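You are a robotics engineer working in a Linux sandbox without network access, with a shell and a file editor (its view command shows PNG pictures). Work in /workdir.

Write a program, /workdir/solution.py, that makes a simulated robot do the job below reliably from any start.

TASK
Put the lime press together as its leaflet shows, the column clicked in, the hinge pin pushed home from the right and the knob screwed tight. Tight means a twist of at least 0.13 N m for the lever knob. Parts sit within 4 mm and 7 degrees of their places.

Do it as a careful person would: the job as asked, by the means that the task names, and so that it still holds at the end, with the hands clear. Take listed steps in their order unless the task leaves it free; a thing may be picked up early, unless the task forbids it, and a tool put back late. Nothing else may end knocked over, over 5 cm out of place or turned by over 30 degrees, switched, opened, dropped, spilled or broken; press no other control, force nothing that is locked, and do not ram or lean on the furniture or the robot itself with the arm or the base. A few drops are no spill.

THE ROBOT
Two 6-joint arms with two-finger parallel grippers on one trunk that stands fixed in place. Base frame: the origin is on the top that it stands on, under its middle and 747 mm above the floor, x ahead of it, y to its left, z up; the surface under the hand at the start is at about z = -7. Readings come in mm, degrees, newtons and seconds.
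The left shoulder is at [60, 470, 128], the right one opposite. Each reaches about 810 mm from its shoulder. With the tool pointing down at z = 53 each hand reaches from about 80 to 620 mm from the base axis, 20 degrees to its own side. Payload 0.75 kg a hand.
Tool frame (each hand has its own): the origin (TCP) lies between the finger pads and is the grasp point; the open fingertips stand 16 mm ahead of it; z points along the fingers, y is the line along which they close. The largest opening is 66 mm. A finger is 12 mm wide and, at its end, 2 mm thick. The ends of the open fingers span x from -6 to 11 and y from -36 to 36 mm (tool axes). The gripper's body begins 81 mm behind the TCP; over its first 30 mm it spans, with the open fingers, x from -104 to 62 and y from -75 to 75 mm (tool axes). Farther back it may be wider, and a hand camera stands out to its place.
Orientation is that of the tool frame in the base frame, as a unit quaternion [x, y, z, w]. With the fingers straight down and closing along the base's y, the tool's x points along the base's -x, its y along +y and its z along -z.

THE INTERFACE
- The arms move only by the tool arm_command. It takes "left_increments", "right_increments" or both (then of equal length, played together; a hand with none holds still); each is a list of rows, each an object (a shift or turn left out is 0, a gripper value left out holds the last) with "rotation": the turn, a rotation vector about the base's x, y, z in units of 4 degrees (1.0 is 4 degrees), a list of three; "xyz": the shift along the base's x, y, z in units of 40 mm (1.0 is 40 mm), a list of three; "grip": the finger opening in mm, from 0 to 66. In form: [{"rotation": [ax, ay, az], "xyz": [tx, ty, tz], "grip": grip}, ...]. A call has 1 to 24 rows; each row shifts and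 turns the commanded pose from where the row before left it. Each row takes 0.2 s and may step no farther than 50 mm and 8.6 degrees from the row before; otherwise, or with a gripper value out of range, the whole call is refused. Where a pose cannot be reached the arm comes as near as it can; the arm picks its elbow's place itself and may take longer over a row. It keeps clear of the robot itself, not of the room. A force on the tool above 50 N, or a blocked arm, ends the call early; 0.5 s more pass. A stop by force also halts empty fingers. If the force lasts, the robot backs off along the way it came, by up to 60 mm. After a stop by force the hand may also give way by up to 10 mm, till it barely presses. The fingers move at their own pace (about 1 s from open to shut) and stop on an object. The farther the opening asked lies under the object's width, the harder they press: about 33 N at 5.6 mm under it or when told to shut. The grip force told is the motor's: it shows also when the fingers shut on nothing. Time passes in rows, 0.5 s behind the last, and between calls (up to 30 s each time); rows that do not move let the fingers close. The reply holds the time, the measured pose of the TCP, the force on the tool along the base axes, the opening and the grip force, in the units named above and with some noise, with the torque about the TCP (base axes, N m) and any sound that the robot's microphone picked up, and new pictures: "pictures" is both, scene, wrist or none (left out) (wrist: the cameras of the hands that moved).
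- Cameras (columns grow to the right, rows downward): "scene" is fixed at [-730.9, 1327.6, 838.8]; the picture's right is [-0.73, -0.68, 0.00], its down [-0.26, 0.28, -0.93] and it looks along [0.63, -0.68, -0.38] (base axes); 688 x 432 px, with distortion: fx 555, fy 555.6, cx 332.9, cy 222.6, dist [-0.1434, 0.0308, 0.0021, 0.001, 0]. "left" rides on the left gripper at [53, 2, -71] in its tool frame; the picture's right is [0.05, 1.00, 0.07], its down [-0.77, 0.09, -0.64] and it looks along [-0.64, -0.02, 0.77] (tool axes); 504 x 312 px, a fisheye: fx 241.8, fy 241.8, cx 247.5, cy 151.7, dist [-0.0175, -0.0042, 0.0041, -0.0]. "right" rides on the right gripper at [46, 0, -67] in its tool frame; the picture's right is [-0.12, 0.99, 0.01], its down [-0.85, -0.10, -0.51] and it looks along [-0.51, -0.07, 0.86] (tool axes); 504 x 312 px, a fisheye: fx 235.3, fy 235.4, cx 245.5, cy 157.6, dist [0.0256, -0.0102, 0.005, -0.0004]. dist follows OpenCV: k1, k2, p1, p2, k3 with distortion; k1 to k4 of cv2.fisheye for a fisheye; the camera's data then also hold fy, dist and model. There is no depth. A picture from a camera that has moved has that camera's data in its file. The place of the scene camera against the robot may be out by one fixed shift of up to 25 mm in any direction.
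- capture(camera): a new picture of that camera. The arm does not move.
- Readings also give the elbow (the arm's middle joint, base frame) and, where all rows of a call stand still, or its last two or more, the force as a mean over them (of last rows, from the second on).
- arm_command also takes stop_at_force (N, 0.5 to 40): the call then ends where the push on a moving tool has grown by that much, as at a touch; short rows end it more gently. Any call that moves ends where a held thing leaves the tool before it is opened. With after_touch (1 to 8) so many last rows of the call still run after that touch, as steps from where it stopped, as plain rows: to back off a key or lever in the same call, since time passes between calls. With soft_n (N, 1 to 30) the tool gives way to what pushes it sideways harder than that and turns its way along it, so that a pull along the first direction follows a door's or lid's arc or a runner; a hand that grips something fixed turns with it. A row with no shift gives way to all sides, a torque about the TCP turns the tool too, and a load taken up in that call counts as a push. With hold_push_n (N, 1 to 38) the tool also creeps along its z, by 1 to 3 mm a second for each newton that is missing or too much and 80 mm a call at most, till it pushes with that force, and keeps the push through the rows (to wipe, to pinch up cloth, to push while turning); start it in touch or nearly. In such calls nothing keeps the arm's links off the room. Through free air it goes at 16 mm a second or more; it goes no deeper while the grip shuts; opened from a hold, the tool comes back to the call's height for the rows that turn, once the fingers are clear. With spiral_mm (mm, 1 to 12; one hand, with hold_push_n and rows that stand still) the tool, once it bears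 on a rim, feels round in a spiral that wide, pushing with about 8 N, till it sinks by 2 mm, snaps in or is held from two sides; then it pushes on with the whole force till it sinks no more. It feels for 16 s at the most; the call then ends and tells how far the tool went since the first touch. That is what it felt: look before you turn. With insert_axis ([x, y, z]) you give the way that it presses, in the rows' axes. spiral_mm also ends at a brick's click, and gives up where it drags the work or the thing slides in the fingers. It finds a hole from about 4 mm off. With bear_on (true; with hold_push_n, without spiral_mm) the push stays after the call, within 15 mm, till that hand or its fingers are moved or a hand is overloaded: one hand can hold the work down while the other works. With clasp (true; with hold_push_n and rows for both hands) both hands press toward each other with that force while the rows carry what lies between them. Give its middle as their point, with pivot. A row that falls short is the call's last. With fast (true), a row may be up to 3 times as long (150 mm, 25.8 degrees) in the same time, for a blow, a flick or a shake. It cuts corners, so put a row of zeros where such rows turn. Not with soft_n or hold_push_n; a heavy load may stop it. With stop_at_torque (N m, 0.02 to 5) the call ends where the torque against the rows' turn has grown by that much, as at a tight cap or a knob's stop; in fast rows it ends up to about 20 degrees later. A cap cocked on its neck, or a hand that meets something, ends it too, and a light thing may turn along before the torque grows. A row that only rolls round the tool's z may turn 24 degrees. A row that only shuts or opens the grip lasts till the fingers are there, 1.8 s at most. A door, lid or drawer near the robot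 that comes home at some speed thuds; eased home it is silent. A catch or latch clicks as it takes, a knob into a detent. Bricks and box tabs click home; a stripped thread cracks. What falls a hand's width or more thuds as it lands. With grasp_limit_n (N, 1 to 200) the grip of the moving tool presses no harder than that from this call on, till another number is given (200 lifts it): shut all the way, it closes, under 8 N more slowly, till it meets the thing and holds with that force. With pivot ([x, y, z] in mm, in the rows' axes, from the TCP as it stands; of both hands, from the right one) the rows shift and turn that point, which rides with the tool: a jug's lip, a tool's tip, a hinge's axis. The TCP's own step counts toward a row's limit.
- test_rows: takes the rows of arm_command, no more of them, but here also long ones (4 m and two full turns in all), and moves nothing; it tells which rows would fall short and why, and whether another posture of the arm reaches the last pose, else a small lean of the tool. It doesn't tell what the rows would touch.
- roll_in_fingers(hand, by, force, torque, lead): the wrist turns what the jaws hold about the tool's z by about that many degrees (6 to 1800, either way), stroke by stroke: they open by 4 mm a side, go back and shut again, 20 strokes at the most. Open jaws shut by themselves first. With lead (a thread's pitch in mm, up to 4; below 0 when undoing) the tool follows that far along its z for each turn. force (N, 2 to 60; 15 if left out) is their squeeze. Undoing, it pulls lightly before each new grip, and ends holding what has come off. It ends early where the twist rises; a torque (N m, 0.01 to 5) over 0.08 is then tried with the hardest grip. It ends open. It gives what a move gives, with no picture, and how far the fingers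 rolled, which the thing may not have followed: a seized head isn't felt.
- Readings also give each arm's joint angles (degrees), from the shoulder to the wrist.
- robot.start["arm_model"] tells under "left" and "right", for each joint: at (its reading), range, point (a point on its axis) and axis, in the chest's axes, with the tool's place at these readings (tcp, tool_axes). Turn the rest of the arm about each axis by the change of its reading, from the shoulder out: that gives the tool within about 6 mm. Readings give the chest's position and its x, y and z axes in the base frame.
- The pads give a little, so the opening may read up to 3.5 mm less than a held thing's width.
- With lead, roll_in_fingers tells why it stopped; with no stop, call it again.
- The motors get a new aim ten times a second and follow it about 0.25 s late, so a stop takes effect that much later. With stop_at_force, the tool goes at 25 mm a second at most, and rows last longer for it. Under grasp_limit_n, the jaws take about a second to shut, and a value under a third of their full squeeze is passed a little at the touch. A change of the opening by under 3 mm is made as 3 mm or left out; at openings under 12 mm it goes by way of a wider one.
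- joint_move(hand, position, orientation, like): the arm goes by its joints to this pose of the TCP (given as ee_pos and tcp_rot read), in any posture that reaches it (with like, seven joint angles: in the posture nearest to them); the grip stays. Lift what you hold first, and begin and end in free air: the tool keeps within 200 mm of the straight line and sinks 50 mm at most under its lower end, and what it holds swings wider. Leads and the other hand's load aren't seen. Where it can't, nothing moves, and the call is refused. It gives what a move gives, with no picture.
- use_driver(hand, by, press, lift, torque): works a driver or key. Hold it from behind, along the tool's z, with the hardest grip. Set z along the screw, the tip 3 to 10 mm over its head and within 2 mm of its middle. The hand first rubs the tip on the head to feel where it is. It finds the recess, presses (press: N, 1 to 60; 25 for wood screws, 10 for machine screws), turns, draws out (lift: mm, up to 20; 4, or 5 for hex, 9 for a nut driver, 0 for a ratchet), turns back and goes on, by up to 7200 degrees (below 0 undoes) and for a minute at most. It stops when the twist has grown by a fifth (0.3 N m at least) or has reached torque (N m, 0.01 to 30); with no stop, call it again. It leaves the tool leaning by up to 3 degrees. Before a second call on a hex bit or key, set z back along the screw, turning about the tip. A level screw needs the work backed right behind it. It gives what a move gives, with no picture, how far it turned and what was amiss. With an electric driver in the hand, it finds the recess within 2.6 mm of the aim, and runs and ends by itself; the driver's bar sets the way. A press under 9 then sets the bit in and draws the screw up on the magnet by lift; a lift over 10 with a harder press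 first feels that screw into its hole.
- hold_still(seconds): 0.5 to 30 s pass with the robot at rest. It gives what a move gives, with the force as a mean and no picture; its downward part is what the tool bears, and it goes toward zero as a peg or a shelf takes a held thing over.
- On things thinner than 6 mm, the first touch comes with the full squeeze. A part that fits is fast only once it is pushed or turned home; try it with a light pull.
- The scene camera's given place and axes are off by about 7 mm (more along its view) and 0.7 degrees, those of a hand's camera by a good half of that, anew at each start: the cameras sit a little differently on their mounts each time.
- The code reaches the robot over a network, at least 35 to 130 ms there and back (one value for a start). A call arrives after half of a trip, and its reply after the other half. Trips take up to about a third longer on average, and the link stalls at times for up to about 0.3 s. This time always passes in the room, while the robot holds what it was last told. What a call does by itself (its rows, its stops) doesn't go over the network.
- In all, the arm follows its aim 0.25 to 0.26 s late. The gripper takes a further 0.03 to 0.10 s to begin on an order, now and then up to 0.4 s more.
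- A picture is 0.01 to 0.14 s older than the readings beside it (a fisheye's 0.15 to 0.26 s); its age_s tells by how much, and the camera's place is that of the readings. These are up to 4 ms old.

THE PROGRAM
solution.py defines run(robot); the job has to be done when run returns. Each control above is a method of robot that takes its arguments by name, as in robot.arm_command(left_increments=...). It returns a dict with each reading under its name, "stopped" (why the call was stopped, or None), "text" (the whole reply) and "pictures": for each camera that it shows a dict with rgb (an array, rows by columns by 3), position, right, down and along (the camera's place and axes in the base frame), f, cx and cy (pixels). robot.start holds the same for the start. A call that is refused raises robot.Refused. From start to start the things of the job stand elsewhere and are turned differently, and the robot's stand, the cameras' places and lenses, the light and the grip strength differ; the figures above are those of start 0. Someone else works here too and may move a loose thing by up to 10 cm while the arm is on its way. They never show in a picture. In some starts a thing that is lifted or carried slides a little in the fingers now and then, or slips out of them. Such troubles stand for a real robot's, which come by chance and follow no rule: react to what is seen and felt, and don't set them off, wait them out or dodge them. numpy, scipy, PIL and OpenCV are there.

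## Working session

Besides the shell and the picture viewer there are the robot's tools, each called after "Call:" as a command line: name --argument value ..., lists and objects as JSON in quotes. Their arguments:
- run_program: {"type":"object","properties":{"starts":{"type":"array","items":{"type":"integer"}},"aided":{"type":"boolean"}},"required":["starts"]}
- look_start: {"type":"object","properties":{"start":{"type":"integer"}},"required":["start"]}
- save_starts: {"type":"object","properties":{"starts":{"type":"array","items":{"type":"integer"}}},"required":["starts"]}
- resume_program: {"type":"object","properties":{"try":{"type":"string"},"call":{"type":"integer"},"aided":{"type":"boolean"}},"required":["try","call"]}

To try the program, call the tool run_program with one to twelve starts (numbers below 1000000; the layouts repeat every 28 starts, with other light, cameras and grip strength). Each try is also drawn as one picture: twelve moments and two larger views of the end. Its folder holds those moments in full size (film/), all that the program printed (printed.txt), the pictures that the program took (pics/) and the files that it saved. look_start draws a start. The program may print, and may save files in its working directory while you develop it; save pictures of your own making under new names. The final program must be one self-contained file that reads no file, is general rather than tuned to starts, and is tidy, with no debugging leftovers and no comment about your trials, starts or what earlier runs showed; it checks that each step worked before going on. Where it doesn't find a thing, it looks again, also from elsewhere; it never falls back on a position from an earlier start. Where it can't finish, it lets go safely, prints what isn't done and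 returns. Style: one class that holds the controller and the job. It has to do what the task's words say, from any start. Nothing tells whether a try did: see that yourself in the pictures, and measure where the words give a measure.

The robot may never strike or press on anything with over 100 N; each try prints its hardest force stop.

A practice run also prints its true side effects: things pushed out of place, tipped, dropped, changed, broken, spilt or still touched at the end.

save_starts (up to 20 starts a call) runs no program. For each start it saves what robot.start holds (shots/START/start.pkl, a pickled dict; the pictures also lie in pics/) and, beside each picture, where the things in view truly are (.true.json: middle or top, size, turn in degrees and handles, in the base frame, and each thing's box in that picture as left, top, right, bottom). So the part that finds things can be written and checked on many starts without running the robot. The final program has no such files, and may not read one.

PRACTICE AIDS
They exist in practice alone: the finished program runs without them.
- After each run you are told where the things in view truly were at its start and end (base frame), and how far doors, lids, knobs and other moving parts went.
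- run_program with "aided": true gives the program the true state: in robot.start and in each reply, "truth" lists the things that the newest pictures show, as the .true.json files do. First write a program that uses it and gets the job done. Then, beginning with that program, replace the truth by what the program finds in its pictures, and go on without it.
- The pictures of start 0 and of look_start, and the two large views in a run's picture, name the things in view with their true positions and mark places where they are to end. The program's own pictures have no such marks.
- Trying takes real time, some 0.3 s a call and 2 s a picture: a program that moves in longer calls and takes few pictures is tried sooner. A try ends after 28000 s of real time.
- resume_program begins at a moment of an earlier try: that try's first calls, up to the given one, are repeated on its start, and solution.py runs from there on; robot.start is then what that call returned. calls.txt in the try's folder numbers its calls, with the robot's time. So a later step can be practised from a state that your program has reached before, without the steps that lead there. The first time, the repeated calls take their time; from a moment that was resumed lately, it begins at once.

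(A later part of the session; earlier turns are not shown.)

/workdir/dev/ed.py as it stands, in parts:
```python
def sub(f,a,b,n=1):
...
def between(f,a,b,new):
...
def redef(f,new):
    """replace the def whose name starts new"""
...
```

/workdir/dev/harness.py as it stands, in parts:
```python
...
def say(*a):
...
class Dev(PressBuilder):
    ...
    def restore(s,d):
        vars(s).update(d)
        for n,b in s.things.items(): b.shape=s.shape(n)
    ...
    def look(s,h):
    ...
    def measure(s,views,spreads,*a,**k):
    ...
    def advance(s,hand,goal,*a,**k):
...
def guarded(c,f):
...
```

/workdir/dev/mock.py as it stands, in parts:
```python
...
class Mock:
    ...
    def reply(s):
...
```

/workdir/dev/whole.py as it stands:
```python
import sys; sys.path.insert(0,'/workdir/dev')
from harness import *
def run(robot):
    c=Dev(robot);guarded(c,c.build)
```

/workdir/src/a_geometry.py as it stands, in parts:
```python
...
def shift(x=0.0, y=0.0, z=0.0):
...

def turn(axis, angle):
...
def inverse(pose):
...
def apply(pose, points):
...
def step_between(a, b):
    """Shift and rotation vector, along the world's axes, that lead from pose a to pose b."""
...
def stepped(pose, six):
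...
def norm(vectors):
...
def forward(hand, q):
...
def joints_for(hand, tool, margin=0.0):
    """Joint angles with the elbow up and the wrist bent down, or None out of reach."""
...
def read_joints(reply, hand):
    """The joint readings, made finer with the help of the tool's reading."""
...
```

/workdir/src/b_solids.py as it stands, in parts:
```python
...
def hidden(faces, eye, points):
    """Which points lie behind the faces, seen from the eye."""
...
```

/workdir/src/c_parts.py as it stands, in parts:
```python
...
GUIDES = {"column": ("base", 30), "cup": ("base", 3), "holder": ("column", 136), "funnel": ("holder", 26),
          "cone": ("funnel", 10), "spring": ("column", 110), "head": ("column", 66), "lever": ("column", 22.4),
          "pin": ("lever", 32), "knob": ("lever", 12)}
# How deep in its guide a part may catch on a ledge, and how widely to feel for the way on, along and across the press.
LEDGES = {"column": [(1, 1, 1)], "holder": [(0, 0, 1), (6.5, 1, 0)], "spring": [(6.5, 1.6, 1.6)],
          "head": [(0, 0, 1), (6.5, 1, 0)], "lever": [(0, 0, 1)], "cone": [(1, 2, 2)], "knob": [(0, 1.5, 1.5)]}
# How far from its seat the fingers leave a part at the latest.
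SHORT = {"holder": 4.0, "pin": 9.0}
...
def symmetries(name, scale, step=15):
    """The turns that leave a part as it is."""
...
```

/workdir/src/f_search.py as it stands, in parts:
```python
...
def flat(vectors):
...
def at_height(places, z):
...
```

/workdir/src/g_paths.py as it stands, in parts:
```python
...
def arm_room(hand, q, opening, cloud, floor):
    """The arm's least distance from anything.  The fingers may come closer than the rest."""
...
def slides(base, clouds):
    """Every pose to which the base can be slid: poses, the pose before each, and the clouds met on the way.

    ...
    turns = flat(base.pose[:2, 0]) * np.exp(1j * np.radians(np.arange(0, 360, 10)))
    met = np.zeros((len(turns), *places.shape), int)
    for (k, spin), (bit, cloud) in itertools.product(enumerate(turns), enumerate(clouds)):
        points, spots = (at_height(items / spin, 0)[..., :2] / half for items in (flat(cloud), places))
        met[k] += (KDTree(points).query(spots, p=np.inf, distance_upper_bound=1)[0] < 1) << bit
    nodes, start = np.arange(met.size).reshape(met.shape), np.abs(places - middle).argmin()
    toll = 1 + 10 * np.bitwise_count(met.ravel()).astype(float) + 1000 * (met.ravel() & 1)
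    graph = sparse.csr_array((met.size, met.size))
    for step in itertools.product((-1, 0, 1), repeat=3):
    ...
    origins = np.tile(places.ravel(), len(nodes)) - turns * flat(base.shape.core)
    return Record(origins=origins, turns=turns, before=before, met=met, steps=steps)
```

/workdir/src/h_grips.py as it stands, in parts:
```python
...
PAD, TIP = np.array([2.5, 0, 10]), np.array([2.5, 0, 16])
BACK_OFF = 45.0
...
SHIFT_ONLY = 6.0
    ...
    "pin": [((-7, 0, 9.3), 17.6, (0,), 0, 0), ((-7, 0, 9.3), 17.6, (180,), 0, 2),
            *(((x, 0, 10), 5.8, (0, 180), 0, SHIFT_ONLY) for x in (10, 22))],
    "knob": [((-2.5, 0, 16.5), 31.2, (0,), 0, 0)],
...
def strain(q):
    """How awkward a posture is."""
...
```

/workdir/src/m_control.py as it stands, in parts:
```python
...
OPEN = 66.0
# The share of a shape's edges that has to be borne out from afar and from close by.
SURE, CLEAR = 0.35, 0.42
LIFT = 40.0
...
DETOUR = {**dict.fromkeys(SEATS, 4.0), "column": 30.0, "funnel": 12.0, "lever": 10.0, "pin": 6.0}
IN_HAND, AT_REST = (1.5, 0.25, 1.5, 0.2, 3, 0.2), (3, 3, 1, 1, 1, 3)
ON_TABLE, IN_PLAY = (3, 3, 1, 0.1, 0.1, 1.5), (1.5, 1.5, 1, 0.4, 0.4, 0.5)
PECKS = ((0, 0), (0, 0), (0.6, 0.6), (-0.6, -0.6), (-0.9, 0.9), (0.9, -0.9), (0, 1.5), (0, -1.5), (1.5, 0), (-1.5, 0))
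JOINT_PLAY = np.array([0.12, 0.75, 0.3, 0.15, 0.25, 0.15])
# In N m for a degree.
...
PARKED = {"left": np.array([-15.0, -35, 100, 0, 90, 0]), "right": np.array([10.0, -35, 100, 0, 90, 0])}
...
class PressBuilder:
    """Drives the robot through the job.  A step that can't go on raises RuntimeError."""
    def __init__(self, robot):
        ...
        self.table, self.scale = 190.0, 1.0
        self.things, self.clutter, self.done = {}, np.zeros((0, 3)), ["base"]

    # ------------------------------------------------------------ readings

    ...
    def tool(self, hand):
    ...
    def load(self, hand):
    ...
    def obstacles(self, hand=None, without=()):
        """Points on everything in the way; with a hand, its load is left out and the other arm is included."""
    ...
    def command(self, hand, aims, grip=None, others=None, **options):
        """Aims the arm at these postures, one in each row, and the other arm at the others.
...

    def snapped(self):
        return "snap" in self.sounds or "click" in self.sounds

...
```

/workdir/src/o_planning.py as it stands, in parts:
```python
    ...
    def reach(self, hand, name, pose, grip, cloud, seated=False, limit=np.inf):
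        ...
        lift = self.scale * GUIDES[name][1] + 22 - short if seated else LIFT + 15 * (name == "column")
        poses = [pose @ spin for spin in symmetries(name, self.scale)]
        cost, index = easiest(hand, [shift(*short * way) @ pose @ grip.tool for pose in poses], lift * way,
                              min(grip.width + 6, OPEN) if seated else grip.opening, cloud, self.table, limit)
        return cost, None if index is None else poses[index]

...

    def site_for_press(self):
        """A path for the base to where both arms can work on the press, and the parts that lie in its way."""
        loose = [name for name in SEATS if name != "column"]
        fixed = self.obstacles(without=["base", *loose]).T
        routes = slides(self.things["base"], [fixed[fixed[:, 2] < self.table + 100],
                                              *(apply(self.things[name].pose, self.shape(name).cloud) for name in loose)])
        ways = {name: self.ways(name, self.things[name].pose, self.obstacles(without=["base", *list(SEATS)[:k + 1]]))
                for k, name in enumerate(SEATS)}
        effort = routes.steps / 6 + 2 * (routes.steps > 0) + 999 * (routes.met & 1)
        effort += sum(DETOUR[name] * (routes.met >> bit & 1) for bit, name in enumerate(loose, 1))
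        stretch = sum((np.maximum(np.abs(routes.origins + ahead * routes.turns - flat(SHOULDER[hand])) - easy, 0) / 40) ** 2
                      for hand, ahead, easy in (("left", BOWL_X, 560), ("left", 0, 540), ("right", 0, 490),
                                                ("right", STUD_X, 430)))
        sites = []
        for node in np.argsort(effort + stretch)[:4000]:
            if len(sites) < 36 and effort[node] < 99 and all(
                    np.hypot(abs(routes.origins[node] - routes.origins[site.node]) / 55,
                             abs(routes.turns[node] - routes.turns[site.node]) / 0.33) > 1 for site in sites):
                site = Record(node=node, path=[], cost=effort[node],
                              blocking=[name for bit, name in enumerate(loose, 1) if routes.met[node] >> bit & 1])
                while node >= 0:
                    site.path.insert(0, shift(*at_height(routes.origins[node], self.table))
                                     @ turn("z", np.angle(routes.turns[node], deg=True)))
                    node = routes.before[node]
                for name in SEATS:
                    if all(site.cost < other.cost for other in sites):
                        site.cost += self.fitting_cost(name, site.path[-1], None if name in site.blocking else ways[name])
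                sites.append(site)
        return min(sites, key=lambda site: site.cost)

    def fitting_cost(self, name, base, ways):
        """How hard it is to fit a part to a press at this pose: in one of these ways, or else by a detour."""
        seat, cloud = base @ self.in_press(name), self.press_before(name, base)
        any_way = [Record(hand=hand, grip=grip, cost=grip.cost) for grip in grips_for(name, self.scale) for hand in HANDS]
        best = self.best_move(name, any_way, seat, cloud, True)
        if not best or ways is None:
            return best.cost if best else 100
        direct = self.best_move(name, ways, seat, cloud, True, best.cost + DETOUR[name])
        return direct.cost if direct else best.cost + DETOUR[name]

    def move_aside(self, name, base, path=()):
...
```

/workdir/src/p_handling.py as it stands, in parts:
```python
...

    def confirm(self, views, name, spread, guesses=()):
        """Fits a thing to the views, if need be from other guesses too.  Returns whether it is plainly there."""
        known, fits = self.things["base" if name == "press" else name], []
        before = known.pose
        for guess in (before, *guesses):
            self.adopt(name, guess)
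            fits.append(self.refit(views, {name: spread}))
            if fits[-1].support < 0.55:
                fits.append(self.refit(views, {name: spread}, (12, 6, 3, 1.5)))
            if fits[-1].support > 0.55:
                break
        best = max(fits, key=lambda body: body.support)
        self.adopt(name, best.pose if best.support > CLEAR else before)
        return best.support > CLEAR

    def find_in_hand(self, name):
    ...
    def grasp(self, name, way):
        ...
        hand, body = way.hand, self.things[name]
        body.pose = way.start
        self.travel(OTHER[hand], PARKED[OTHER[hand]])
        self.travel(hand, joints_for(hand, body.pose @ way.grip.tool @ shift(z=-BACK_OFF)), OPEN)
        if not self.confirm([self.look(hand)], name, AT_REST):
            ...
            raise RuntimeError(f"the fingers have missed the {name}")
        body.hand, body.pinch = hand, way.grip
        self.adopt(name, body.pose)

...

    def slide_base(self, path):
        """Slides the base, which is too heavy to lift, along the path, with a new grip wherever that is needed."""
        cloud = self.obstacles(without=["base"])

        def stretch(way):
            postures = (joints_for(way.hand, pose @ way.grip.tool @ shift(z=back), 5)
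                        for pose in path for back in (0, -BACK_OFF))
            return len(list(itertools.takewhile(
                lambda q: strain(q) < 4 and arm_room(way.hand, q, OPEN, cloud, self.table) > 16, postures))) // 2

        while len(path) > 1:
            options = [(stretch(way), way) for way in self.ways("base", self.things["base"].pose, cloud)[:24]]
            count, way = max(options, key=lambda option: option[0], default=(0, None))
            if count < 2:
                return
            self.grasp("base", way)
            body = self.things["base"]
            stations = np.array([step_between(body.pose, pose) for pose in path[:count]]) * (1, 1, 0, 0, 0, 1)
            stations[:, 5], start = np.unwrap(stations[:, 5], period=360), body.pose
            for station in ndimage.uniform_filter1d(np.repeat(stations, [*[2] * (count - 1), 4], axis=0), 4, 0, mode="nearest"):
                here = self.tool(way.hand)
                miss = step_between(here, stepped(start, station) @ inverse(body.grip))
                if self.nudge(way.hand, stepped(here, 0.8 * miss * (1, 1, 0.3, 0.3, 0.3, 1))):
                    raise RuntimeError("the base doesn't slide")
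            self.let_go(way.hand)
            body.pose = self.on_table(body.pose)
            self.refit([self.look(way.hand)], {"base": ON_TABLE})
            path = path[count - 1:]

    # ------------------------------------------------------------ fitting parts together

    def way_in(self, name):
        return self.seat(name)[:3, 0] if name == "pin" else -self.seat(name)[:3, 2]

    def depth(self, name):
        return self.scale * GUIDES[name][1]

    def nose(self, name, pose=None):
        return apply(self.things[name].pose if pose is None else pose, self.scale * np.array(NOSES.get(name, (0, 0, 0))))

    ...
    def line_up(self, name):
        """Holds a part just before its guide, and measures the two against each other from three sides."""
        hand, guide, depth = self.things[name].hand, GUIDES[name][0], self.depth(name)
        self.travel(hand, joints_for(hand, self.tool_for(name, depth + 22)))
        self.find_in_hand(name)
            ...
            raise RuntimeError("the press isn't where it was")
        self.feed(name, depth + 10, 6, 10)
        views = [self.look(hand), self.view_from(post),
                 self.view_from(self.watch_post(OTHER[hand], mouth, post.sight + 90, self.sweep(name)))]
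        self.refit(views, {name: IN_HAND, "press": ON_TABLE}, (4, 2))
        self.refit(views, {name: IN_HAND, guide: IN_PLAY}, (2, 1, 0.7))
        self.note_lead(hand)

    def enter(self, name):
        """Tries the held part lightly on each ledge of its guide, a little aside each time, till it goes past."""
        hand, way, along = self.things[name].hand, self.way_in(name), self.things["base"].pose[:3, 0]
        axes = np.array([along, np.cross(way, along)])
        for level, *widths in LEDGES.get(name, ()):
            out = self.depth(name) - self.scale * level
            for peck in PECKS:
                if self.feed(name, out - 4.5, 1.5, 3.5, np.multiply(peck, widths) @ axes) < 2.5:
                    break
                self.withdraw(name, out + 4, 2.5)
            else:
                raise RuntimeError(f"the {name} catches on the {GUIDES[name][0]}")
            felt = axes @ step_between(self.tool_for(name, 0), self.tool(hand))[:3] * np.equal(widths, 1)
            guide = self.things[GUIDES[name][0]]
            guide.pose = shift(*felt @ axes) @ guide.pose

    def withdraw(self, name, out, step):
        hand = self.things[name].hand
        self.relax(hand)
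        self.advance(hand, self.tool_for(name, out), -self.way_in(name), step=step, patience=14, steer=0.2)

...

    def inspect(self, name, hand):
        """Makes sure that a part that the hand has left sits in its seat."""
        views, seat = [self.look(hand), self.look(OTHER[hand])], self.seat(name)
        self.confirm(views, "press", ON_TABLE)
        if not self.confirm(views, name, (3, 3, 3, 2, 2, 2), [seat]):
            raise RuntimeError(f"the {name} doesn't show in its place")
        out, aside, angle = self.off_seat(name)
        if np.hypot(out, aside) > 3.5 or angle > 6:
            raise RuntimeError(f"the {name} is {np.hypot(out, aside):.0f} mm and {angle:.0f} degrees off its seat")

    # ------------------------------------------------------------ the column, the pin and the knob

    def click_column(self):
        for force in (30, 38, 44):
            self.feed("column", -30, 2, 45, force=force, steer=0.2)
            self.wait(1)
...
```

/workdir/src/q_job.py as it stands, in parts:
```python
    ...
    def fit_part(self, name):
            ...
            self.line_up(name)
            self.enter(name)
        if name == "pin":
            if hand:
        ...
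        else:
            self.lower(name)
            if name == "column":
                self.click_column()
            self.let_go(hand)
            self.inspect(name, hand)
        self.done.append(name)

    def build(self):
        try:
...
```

```bash
cd /workdir/dev && python3 - <<'E'
from ed import *
redef('p_handling.py','''
    def watch_post(self, hand, point, sight, reserved=(), distances=(40, 70, 110, 160)):
        """A posture in which the hand sees the point along about this heading, clear of the reserved clouds."""
        other, options = OTHER[hand], []
        cloud = np.concatenate([self.obstacles(hand), *(points.T for points in reserved)], axis=1)
        screens = [body for body in (self.hands()[HANDS.index(other)], self.load(other)) if body]
        screens = np.concatenate([apply(body.pose, body.shape.faces) for body in screens])
        for way, tilt, distance in itertools.product(range(0, 360, 15), (0, 15, 30, 45), distances):
            focus = TIP + distance * turn("y", -20)[:3, 2]
            q = joints_for(hand, shift(*point) @ turn("z", way) @ turn("y", -tilt) @ DOWN @ shift(*-focus), 8)
            cost = strain(q) + 8 * np.sin(np.radians(way - sight)) ** 2 + distance / 40 + abs(tilt - 35) / 15
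            options.append((cost, way, q))
        for cost, way, q in sorted(options, key=lambda option: option[0]):
            if cost < np.inf and arm_room(hand, q, OPEN, cloud, self.table) > 28:
                if not hidden(screens, (forward(hand, q) @ self.mount[hand])[:3, 3], point[None] - 20 * UP)[0]:
                    return Record(hand=hand, posture=q, sight=way)
        return Record(hand=hand, posture=PARKED[hand], sight=sight)
''')
redef('p_handling.py','''
    def confirm(self, views, name, spread, guesses=()):
        """Fits a thing to the views, if need be from other guesses too.  Returns whether it is plainly there."""
        before = self.things["base" if name == "press" else name].pose
        best = self.refit(views, {name: spread})
        bar = best.support + 0.06
        for guess in (before, *guesses):
            if best.support < PLAINLY:
                self.adopt(name, guess)
                other = self.refit(views, {name: spread}, (12, 6, 3, 1.5))
                if other.support > bar:
                    best, bar = other, other.support
        self.adopt(name, best.pose if best.support > CLEAR else before)
        return best.support > CLEAR
''')
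sub('m_control.py','''# The share of a shape's edges that has to be borne out from afar and from close by.
SURE, CLEAR = 0.35, 0.42''','''# The share of a shape's edges that has to be borne out from afar, from close by, and to leave no doubt.
SURE, CLEAR, PLAINLY = 0.35, 0.4, 0.6''')
redef('p_handling.py','''
    def slide_base(self, path):
        """Slides the base, which is too heavy to lift, along the path, with a new grip wherever that is needed."""
        cloud, body = self.obstacles(without=["base"]), self.things["base"]

        def stretch(way):
            postures = (joints_for(way.hand, pose @ way.grip.tool @ shift(z=back), 5)
                        for pose in path for back in (0, -BACK_OFF))
            return len(list(itertools.takewhile(
                lambda q: strain(q) < 4 and arm_room(way.hand, q, OPEN, cloud, self.table) > 16, postures))) // 2

        for _ in range(6):
            options = [(stretch(way), way) for way in self.ways("base", body.pose, cloud)[:24]]
            count, way = max(options, key=lambda option: option[0], default=(0, None))
            if count < 2 or norm(step_between(body.pose, path[-1]) * (1, 1, 0, 0, 0, 2)) < 11:
                return
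            self.grasp("base", way)
            stations = np.array([step_between(body.pose, pose) for pose in path[:count]]) * (1, 1, 0, 0, 0, 1)
            stations[:, 5], start = np.unwrap(stations[:, 5], period=360), body.pose
            stations = np.repeat(stations, [2] * (count - 1) + [4], axis=0)
            for station in ndimage.uniform_filter1d(stations, 4, axis=0, mode="nearest"):
                self.drag(way.hand, stepped(start, station) @ inverse(body.grip))
            self.let_go(way.hand)
            body.pose = self.on_table(body.pose)
            self.confirm([self.look(way.hand)], "press", ON_TABLE)
            path = [body.pose, *path[min(count, len(path) - 1):]]

    def drag(self, hand, goal):
        """Pulls toward the goal in short steps, so that what sticks doesn't jump far when it comes loose."""
        for _ in range(12):
            here = self.tool(hand)
            miss = step_between(here, goal) * (1, 1, 0.5, 0.3, 0.3, 1)
            size = max(norm(miss[:3]), 1.3 * norm(miss[3:]))
            if size < 5:
                return
            if self.nudge(hand, stepped(here, miss * min(0.9, 6 / size))):
                break
        raise RuntimeError("the base doesn't slide")
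''')
redef('p_handling.py','''
    def inspect(self, name, hand):
        """Makes sure that a part that the hand has left sits in its seat."""
        views, left = [self.look(hand), self.look(OTHER[hand])], self.things[name].pose
        self.confirm(views, "press", ON_TABLE)
        self.adopt(name, self.seat(name))
        if not self.confirm(views, name, IN_SEAT, [left, shift(z=7) @ self.seat(name)]):
            raise RuntimeError(f"the {name} doesn't show in its place")
        if not self.seated(name):
            raise RuntimeError(f"the {name} is off its seat")

    def seated(self, name):
        out, aside, angle = self.off_seat(name)
        return np.hypot(out, aside) < 3.5 and angle < 5
''')
sub('m_control.py','''IN_HAND, AT_REST = (1.5, 0.25, 1.5, 0.2, 3, 0.2), (3, 3, 1, 1, 1, 3)
''','''# By how much a fit may shift and turn a thing.
IN_HAND, AT_REST, IN_SEAT = (1.5, 0.25, 1.5, 0.2, 3, 0.2), (3, 3, 1, 1, 1, 3), (1, 1, 1.5, 1, 1, 1)
''')
sub('p_handling.py','''        self.feed(name, depth + 10, 6, 10)
''','''        self.glide(hand, self.tool_for(name, depth + 16))
        self.feed(name, depth + 10, 4, 10)
''')
sub('q_job.py','''            self.lower(name)
            if name == "column":
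                self.click_column()
            self.let_go(hand)
            self.inspect(name, hand)
''','''            self.lower(name)
            if name == "column":
                self.click_column()
            self.let_go(hand)
            if name != "column":
                self.inspect(name, hand)
''')
sub('q_job.py','''        self.done.append(name)
''','''        self.done.append(name)
        self.adopt("press", self.things["base"].pose)
''')
# shunned grips
sub('m_control.py','''        self.things, self.clutter, self.done = {}, np.zeros((0, 3)), ["base"]
''','''        self.things, self.clutter, self.done = {}, np.zeros((0, 3)), ["base"]
        self.failed_grips = []
''')
sub('o_planning.py','''        poses = [pose @ spin for spin in symmetries(name, self.scale)]
''','''        poses = [pose @ spin for spin in symmetries(name, self.scale)]
        for failed in () if seated else self.failed_grips:
            poses = [pose for pose in poses if np.abs((pose @ grip.tool - failed) / (0.3, 0.3, 0.3, 25)).max() > 1]
''')
sub('p_handling.py','''        body.pose = way.start
''','''        body.pose = way.start
        self.failed_grips.append(body.pose @ way.grip.tool)
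''')
sub('p_handling.py','''        body.hand, body.pinch = hand, way.grip
''','''        body.hand, body.pinch, self.failed_grips = hand, way.grip, []
''')
sub('h_grips.py','''            *(((x, 0, 10), 5.8, (0, 180), 0, SHIFT_ONLY) for x in (10, 22))],''','''            *(((x, 0, 10), 5.8, (0, 180), 0, SHIFT_ONLY) for x in (10, 22)),
            ((9.15, 0, 10), 45.7, (90, 270), 0, 2 * SHIFT_ONLY)],''')
sub('g_paths.py','''    met = np.zeros((len(turns), *places.shape), int)
''','''    met, near = np.zeros((2, len(turns), *places.shape), int)
''')
sub('g_paths.py','''        met[k] += (KDTree(points).query(spots, p=np.inf, distance_upper_bound=1)[0] < 1) << bit
''','''        room = KDTree(points).query(spots, p=np.inf, distance_upper_bound=1.2)[0]
        met[k] += (room < 1) << bit
        near[k] += (room < 1.2) << bit
''')
sub('g_paths.py','''    toll = 1 + 10 * np.bitwise_count(met.ravel()).astype(float) + 1000 * (met.ravel() & 1)
''','''    toll = (1 + 2 * (near > 0) + 10.0 * np.bitwise_count(met) + 1000 * (met & 1)).ravel().astype(float)
''')
sub('g_paths.py','before=before, met=met, steps=steps)','before=before, met=met | (near.ravel() & ~1), steps=steps)')
redef('o_planning.py','''
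    def site_for_press(self):
        """A path for the base to where both arms can work on the press, and the parts that lie in its way."""
        loose = [name for name in SEATS if name != "column"]
        fixed = self.obstacles(without=["base", *loose]).T
        clouds = [apply(self.things[name].pose, self.shape(name).cloud) for name in loose]
        routes = slides(self.things["base"], [fixed[fixed[:, 2] < self.table + 100], *clouds])
        ways = {name: self.ways(name, self.things[name].pose, self.after(name)) for name in SEATS}
        effort = routes.steps / 6 + 2 * (routes.steps > 0) + 999 * (routes.met & 1)
        effort += sum(DETOUR[name] * (routes.met >> bit & 1) for bit, name in enumerate(loose, 1))
        effort += (np.maximum(210 - np.abs(routes.origins), 0) / 30) ** 2
        stretch = 0
        for hand, ahead, easy in (("left", BOWL_X, 560), ("left", 0, 540), ("right", 0, 490), ("right", STUD_X, 430)):
            reach = np.abs(routes.origins + ahead * routes.turns - flat(SHOULDER[hand]))
            stretch += (np.maximum(reach - easy, 0) / 40) ** 2
        sites = []
        for node in np.argsort(effort + stretch)[:4000]:
            if len(sites) < 36 and effort[node] < 99 and all(
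                    np.hypot(abs(routes.origins[node] - routes.origins[site.node]) / 55,
                             abs(routes.turns[node] - routes.turns[site.node]) / 0.33) > 1 for site in sites):
                site = Record(node=node, path=[], cost=effort[node],
                              blocking=[name for bit, name in enumerate(loose, 1) if routes.met[node] >> bit & 1])
                while node >= 0:
                    site.path.insert(0, shift(*at_height(routes.origins[node], self.table))
                                     @ turn("z", np.angle(routes.turns[node], deg=True)))
                    node = routes.before[node]
                self.rate_site(site, ways, min((other.cost for other in sites), default=np.inf))
                sites.append(site)
        return min(sites, key=lambda site: site.cost)

    def after(self, name):
        """Points on what still lies about when it is this part's turn."""
        return self.obstacles(without=["base", *SEATS][:list(SEATS).index(name) + 2])

    def rate_site(self, site, ways, limit):
        """Adds the cost of fitting the parts at a site, and notes those that the press would hem in."""
        base = site.path[-1]
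        for name in SEATS:
            if site.cost < limit:
                site.cost += self.fitting_cost(name, base, None if name in site.blocking else ways[name])
        for name in SEATS:
            if site.cost < limit and ways[name] and name not in site.blocking:
                cloud = np.concatenate([self.after(name), *(self.press_before(name, base @ turn("z", off))
                                                            for off in (-5, 5))], axis=1)
                cramped = self.ways(name, self.things[name].pose, cloud)
                if not cramped or cramped[0].cost > ways[name][0].cost + DETOUR[name]:
                    site.blocking.append(name)
                    site.cost += DETOUR[name]
''')
E
sed -i "s/        vars(s).update(d)/        s.failed_grips=[];vars(s).update(d)/" harness.py
(python3 t11.py 0 9 23 > /tmp/o1.txt &  python3 t11.py 16 5 13 > /tmp/o2.txt; wait); cat /tmp/o1.txt /tmp/o2.txt
ls ../runs/037_start6 | grep holder
cat > /workdir/solution.py <<'E'
import sys; sys.path.insert(0,'/workdir/dev')
from harness import *
def run(robot):
    c=Dev(robot,'/workdir/runs/037_start6/state_holder_lined_325.pkl')
    def f():
        n='holder';h=c.things[n].hand;along=c.things['base'].pose[:3,0];D=c.depth(n);way=c.way_in(n)
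        def where(): e=c.nose(n)-c.nose(n,c.seat(n));return f'({e@along:.1f},{e@np.cross(way,along):.1f},d{D-c.off_seat(n)[0]:.1f})'
        for k,off in enumerate((1.3,-1.3,2,-2,0,1.3,-1.3,0)):
            r=PressBuilder.advance(c,h,shift(*off*along)@c.tool_for(n,D-11),way,c.nose(n),1.5,3.5);o=f'off {off} {where()}'
            if r>2.5 and k<5:
                for swing in (1.2,-2.4,3.6,-4.8,2.4):
                    c.nudge(h,shift(*swing*along)@c.tool(h),0.6);o+=' '+where()
                    if c.off_seat(n)[0]<D-8.3: break
            elif r>2.5:
                c.command(h,[c.aim[h]]*2,hold_push_n=5,spiral_mm=3,insert_axis=way.tolist());c.aim[h]=read_joints(c.reply,h)+c.lead[h]
                o+=' spiral '+where()+str([l for l in c.reply['text'].split('\n') if 'felt' in l or 'spiral' in l or 'touch' in l])
            say(o)
            if r>2.5 and k>=5: break
            c.withdraw(n,D-2,2.5)
    guarded(c,f)
E
```

```text
0 t20 200,29,-135 n8 c26  col:l1 cup:r0 hol:r4 fun:l3 con:r3 spr:r1 hea:r0 lev:l1 pin:(l14)r2 kno:(l0)r0 T36
9 t14 242,-59,-45 n7 c21 [knob:r0] col:l0 cup:r0 hol:r2 fun:r3 con:r3 spr:r1 hea:r0 lev:r2 pin:l1 kno:(l0)r0 T16
23 t21 335,16,-79 n11 c23  col:l1 cup:r2 hol:r1 fun:l7 con:r3 spr:r1 hea:r2 lev:l4 pin:l2 kno:r1 T22
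16 t25 214,-8,-49 n15 c27 [knob:r0] col:l1 cup:r0 hol:(r2)r1 fun:l4 con:r3 spr:r1 hea:r0 lev:l8 pin:l2 kno:r0 T27
5 t21 222,-143,-14 n12 c17  col:l2 cup:r1 hol:r1 fun:r2 con:r3 spr:r1 hea:r0 lev:r1 pin:l2 kno:r0 T22
13 t22 171,-70,-147 n24 c22  col:l1 cup:r0 hol:r2 fun:l3 con:r3 spr:r1 hea:r0 lev:l3 pin:r2 kno:r2 T24
state_holder_265.pkl
state_holder_481.pkl
state_holder_lined_325.pkl
state_holder_lined_510.pkl
state_holder_taken_307.pkl
state_holder_taken_494.pkl
```

Call:
resume_program --try "037_start6" --call 325 --aided true

```text
start 6: the program ran to its end; ended at 476 s after 80 calls; force stops 0; side effects: press arm is still touched; picture: runs/038_start6/film.png
truly, at the start (base frame, mm): lime press base middle [344.0, -84.0, 35.0], turned -85.0 degrees; steel juice cup middle [193.0, -67.0, 17.0], turned 150.0 degrees; funnel holder middle [272.0, -248.0, 5.0], turned -93.0 degrees; press funnel middle [548.0, 165.0, 11.0], turned 99.0 degrees; strainer cone middle [10.0, -181.0, 10.0], turned -119.0 degrees; return spring middle [195.0, -443.0, 14.0], turned 80.0 degrees; press head middle [335.0, -363.0, 8.0], turned -87.0 degrees; press lever middle [393.0, 145.0, 26.0], turned 68.0 degrees; hinge pin middle [458.0, 218.0, 4.0], turned 87.0 degrees; press column middle [489.0, 165.0, 85.0], turned 70.0 degrees; lever knob middle [239.0, 48.0, 7.0], turned -89.0 degrees; press parts rack middle [409.0, 151.0, 12.0], turned -110.0 degrees; lime press leaflet middle [561.0, -326.0, 125.0], turned -91.0 degrees; green clay cup middle [341.0, 409.0, 19.0], turned -128.0 degrees
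truly, at the end (base frame, mm): lime press base middle [157.0, -20.0, 35.0], turned 43.0 degrees; steel juice cup middle [174.0, -37.0, 28.0], turned 150.0 degrees; funnel holder middle [155.0, -17.0, 192.0], turned 44.0 degrees; press funnel middle [548.0, 165.0, 11.0], turned 99.0 degrees; strainer cone middle [10.0, -181.0, 10.0], turned -119.0 degrees; return spring middle [195.0, -443.0, 14.0], turned 80.0 degrees; press head middle [335.0, -363.0, 8.0], turned -87.0 degrees; press lever middle [390.0, 146.0, 26.0], turned 69.0 degrees; press column middle [123.0, 16.0, 131.0], turned 43.0 degrees; lever knob middle [239.0, 48.0, 7.0], turned -89.0 degrees; press parts rack middle [406.0, 153.0, 12.0], turned -109.0 degrees
```

```bash
cd /workdir/dev && ./lg 038 | grep -v ' adv '
```

```text
off 1.3 (0.8,-.1,d7.3) (1.7,0.7,d8.4)
off -1.3 (-.1,0.0,d12.1)
off 2 (1.6,0.2,d7.1) (1.6,0.3,d7.0) (1.4,-.0,d7.0) (1.6,0.3,d6.9) (1.4,-.0,d7.0) (1.5,0.1,d7.0)
off -2 (-.8,-1.9,d0.3) (0.4,0.9,d4.6) (-.4,1.1,d4.5) (0.7,1.4,d3.9) (-.9,0.7,d5.9) (-1.2,1.1,d5.0)
off 0 (0.8,0.1,d10.7)
405 STOPPED stopped in row 2 (right hand): it sank and bears again, or is held from two sides; the commanded pose is now the measured one
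off 1.3 (1.5,0.1,d6.9) spiral (0.2,0.7,d34.4)['the right tool went since the first touch: [-1.0, .9, -27.3]']
== end call 405 t 476.2 cpu 1
```

```bash
cat > /workdir/solution.py <<'E'
import sys; sys.path.insert(0,'/workdir/dev')
from harness import *
def run(robot):
    c=Dev(robot,'/workdir/runs/037_start6/state_holder_lined_325.pkl')
    def f():
        n='holder';h=c.things[n].hand;along=c.things['base'].pose[:3,0];D=c.depth(n);way=c.way_in(n);side=np.cross(way,along)
        def where(): e=c.nose(n)-c.nose(n,c.seat(n));return f'({e@along:.1f},{e@side:.1f},d{D-c.off_seat(n)[0]:.1f},a{c.off_seat(n)[2]:.1f})'
        for k,(x,y) in enumerate(((2,0),(-2,0),(0,2),(0,-2),(2.5,1.5),(-2,-1.5),(2,0),(-2,0))):
            r=PressBuilder.advance(c,h,shift(*x*along+y*side)@c.tool_for(n,D-11),way,c.nose(n),1.5,3.5);o=f'off {x,y} {where()}'
            if r>2.5:
                t=c.reply['time'];c.command(h,[c.aim[h]]*2,hold_push_n=3,spiral_mm=4,insert_axis=way.tolist())
                if not c.reply['stopped']: o+=' NOSTOP';c.aim[h]=read_joints(c.reply,h)+c.lead[h]
                o+=' spiral '+where()+f" t{c.reply['time']-t:.0f}"
            V=[c.look(h),c.look(OTHER[h])];c.measure(V,{n:IN_HAND,'press':ON_TABLE},(4,2,1));say(o)
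            c.withdraw(n,D+5,5)
    guarded(c,f)
E
```

```text
(no output)
```

Call:
resume_program --try "037_start6" --call 325 --aided true

```text
start 6: the program ran to its end; ended at 585 s after 161 calls; force stops 0; side effects: press arm is still touched; picture: runs/039_start6/film.png
truly, at the start (base frame, mm): lime press base middle [344.0, -84.0, 35.0], turned -85.0 degrees; steel juice cup middle [193.0, -67.0, 17.0], turned 150.0 degrees; funnel holder middle [272.0, -248.0, 5.0], turned -93.0 degrees; press funnel middle [548.0, 165.0, 11.0], turned 99.0 degrees; strainer cone middle [10.0, -181.0, 10.0], turned -119.0 degrees; return spring middle [195.0, -443.0, 14.0], turned 80.0 degrees; press head middle [335.0, -363.0, 8.0], turned -87.0 degrees; press lever middle [393.0, 145.0, 26.0], turned 68.0 degrees; hinge pin middle [458.0, 218.0, 4.0], turned 87.0 degrees; press column middle [489.0, 165.0, 85.0], turned 70.0 degrees; lever knob middle [239.0, 48.0, 7.0], turned -89.0 degrees; press parts rack middle [409.0, 151.0, 12.0], turned -110.0 degrees; lime press leaflet middle [561.0, -326.0, 125.0], turned -91.0 degrees; green clay cup middle [341.0, 409.0, 19.0], turned -128.0 degrees
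truly, at the end (base frame, mm): lime press base middle [154.0, -20.0, 35.0], turned 42.0 degrees; steel juice cup middle [171.0, -38.0, 28.0], turned 148.0 degrees; funnel holder middle [153.0, -17.0, 230.0], turned 42.0 degrees; press funnel middle [548.0, 165.0, 11.0], turned 99.0 degrees; strainer cone middle [10.0, -181.0, 10.0], turned -119.0 degrees; return spring middle [195.0, -443.0, 14.0], turned 80.0 degrees; press head middle [335.0, -363.0, 8.0], turned -87.0 degrees; press lever middle [390.0, 146.0, 26.0], turned 69.0 degrees; press column middle [121.0, 17.0, 131.0], turned 41.0 degrees; lever knob middle [239.0, 48.0, 7.0], turned -89.0 degrees; press parts rack middle [406.0, 153.0, 12.0], turned -109.0 degrees
```

```bash
cd /workdir/dev && ./lg 039 | grep -v ' adv ' | sed 's/stopped in row . (right hand)://; s/; the commanded.*//'
```

```text
340 STOPPED  it sank and bears again, or is held from two sides
344 m holder s0.63/373 [-.1 -.2 .1 0 -.3 0] press s0.71/71 [.1 .6 -.1 0 0 .3]
off (2, 0) (1.6,0.1,d7.1,a0.2) spiral (1.2,0.4,d13.9,a0.6) t4
366 m holder s0.63/373 [-.1 -.1 .1 0 -.1 .1] press s0.73/72 [-3.9 -.6 .1 0 0 -1.2]
off (-2, 0) (-1.6,-.1,d6.4,a0.2) NOSTOP spiral (-1.8,3.4,d6.4,a1.7) t17
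387 STOPPED  it sank and bears again, or is held from two sides
391 m holder s0.63/373 [-.1 -.3 .1 0 -.1 .2] press s0.70/71 [-3.1 0 .2 0 0 -1.8]
off (0, 2) (-.1,1.3,d7.0,a0.5) spiral (-1.4,0.9,d13.6,a0.4) t5
406 STOPPED  it sank and bears again, or is held from two sides
410 m holder s0.62/374 [-.1 -.1 0 0 -.2 .2] press s0.71/72 [-3.4 0 -.1 0 0 -2]
off (0, -2) (1.1,-1.5,d0.4,a0.6) spiral (-1.6,1.1,d12.8,a1.0) t5
427 STOPPED  it sank and bears again, or is held from two sides
431 m holder s0.62/376 [-.1 -.1 .1 0 -.5 .3] press s0.71/71 [-3.8 0 -.1 0 0 -1.9]
off (2.5, 1.5) (0.9,1.5,d5.1,a0.7) spiral (-1.3,1.3,d7.9,a1.2) t12
444 STOPPED  it sank and bears again, or is held from two sides
448 m holder s0.62/375 [-.1 0 0 0 -.5 .3] press s0.72/70 [-3.8 -.1 .1 0 0 -1.9]
off (-2, -1.5) (-1.9,-2.3,d0.4,a0.4) spiral (-2.2,1.8,d6.8,a0.3) t14
457 STOPPED  it sank and bears again, or is held from two sides
461 m holder s0.62/374 [-.1 -.2 .1 0 -.5 .4] press s0.69/71 [-3.7 -.1 -.2 0 0 -1.9]
off (2, 0) (1.3,0.2,d-2.3,a0.4) spiral (-1.6,1.6,d13.5,a0.5) t7
478 STOPPED  it sank and bears again, or is held from two sides
482 m holder s0.62/376 [-.1 .1 -.1 0 -.5 .3] press s0.66/71 [-3.9 .4 .2 0 0 -2]
off (-2, 0) (-2.1,1.1,d6.5,a0.4) spiral (-2.2,0.9,d13.7,a0.4) t10
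== end call 486 t 585.0 cpu 2
```

```bash
cd /workdir/dev && python3 - <<'E'
from ed import *
between('c_parts.py','# How deep in its guide a part may catch','# How far from its seat the fingers','''# How deep in its guide a part may still catch on a ledge, and whether it fits closely along and across the press.
LEDGES = {"column": (1, 1, 1), "holder": (7, 1, 1), "spring": (7, 0, 0), "head": (7, 1, 1), "lever": (1, 0, 1),
          "cone": (1, 0, 0), "knob": (0, 0, 0)}
''')
between('m_control.py','PECKS = ','JOINT_PLAY','''PECKS = ((0, 0), (0, 0), (0.8, 0), (-0.8, 0), (0, 1), (0, -1), (1.2, 1.2), (-1.2, -1.2))
''')
sub('m_control.py','''    def snapped(self):''','''    def feel_round(self, hand, way):
        """Lets the tool seek a hole in a spiral."""
        if not self.command(hand, [self.aim[hand]] * 2, hold_push_n=3, spiral_mm=3, insert_axis=way.tolist()):
            self.aim[hand] = read_joints(self.reply, hand) + self.lead[hand]

    def snapped(self):''')
sub('p_handling.py','''        self.refit(views, {name: IN_HAND, "press": ON_TABLE}, (4, 2))
        self.refit(views, {name: IN_HAND, guide: IN_PLAY}, (2, 1, 0.7))
        self.note_lead(hand)
''','''        self.compare(name, views)
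        self.note_lead(hand)

    def compare(self, name, views=None):
        """Measures a held part against its guide."""
        hand = self.things[name].hand
        views = views or [self.look(hand), self.look(OTHER[hand])]
        self.refit(views, {name: IN_HAND, "press": ON_TABLE}, (6, 3, 2))
        self.refit(views, {name: IN_HAND, GUIDES[name][0]: IN_PLAY}, (2, 1, 0.7))
''')
sub('p_handling.py','''        hand, guide, depth = self.things[name].hand, GUIDES[name][0], self.depth(name)
''','''        hand, depth = self.things[name].hand, self.depth(name)
''')
redef('p_handling.py','''
    def enter(self, name):
        """Feeds the held part past the ledges of its guide.  Where it catches, it feels round or tries anew."""
        hand, way, along = self.things[name].hand, self.way_in(name), self.things["base"].pose[:3, 0]
        guide, axes = self.things[GUIDES[name][0]], np.array([along, np.cross(way, along)])
        ledge, *close = LEDGES[name]
        past = self.depth(name) - self.scale * ledge - 2
        for attempt, peck in enumerate(PECKS):
            self.feed(name, past - 2.5, 1.5, 3.5, peck @ axes)
            if self.off_seat(name)[0] > past and attempt and name != "knob":
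                self.feel_round(hand, way)
                self.compare(name)
            if self.off_seat(name)[0] <= past:
                felt = axes @ step_between(self.tool_for(name, 0), self.tool(hand))[:3] * close
                guide.pose = shift(*felt @ axes) @ guide.pose
                return
            self.withdraw(name, self.off_seat(name)[0] + 5, 2.5)
            self.compare(name)
        raise RuntimeError(f"the {name} catches on the {GUIDES[name][0]}")
''')
sub('q_job.py','''            self.enter(name)
''','''            if name in LEDGES:
                self.enter(name)
''')
E
cp whole.py ../solution.py
```

```text
(no output)
```

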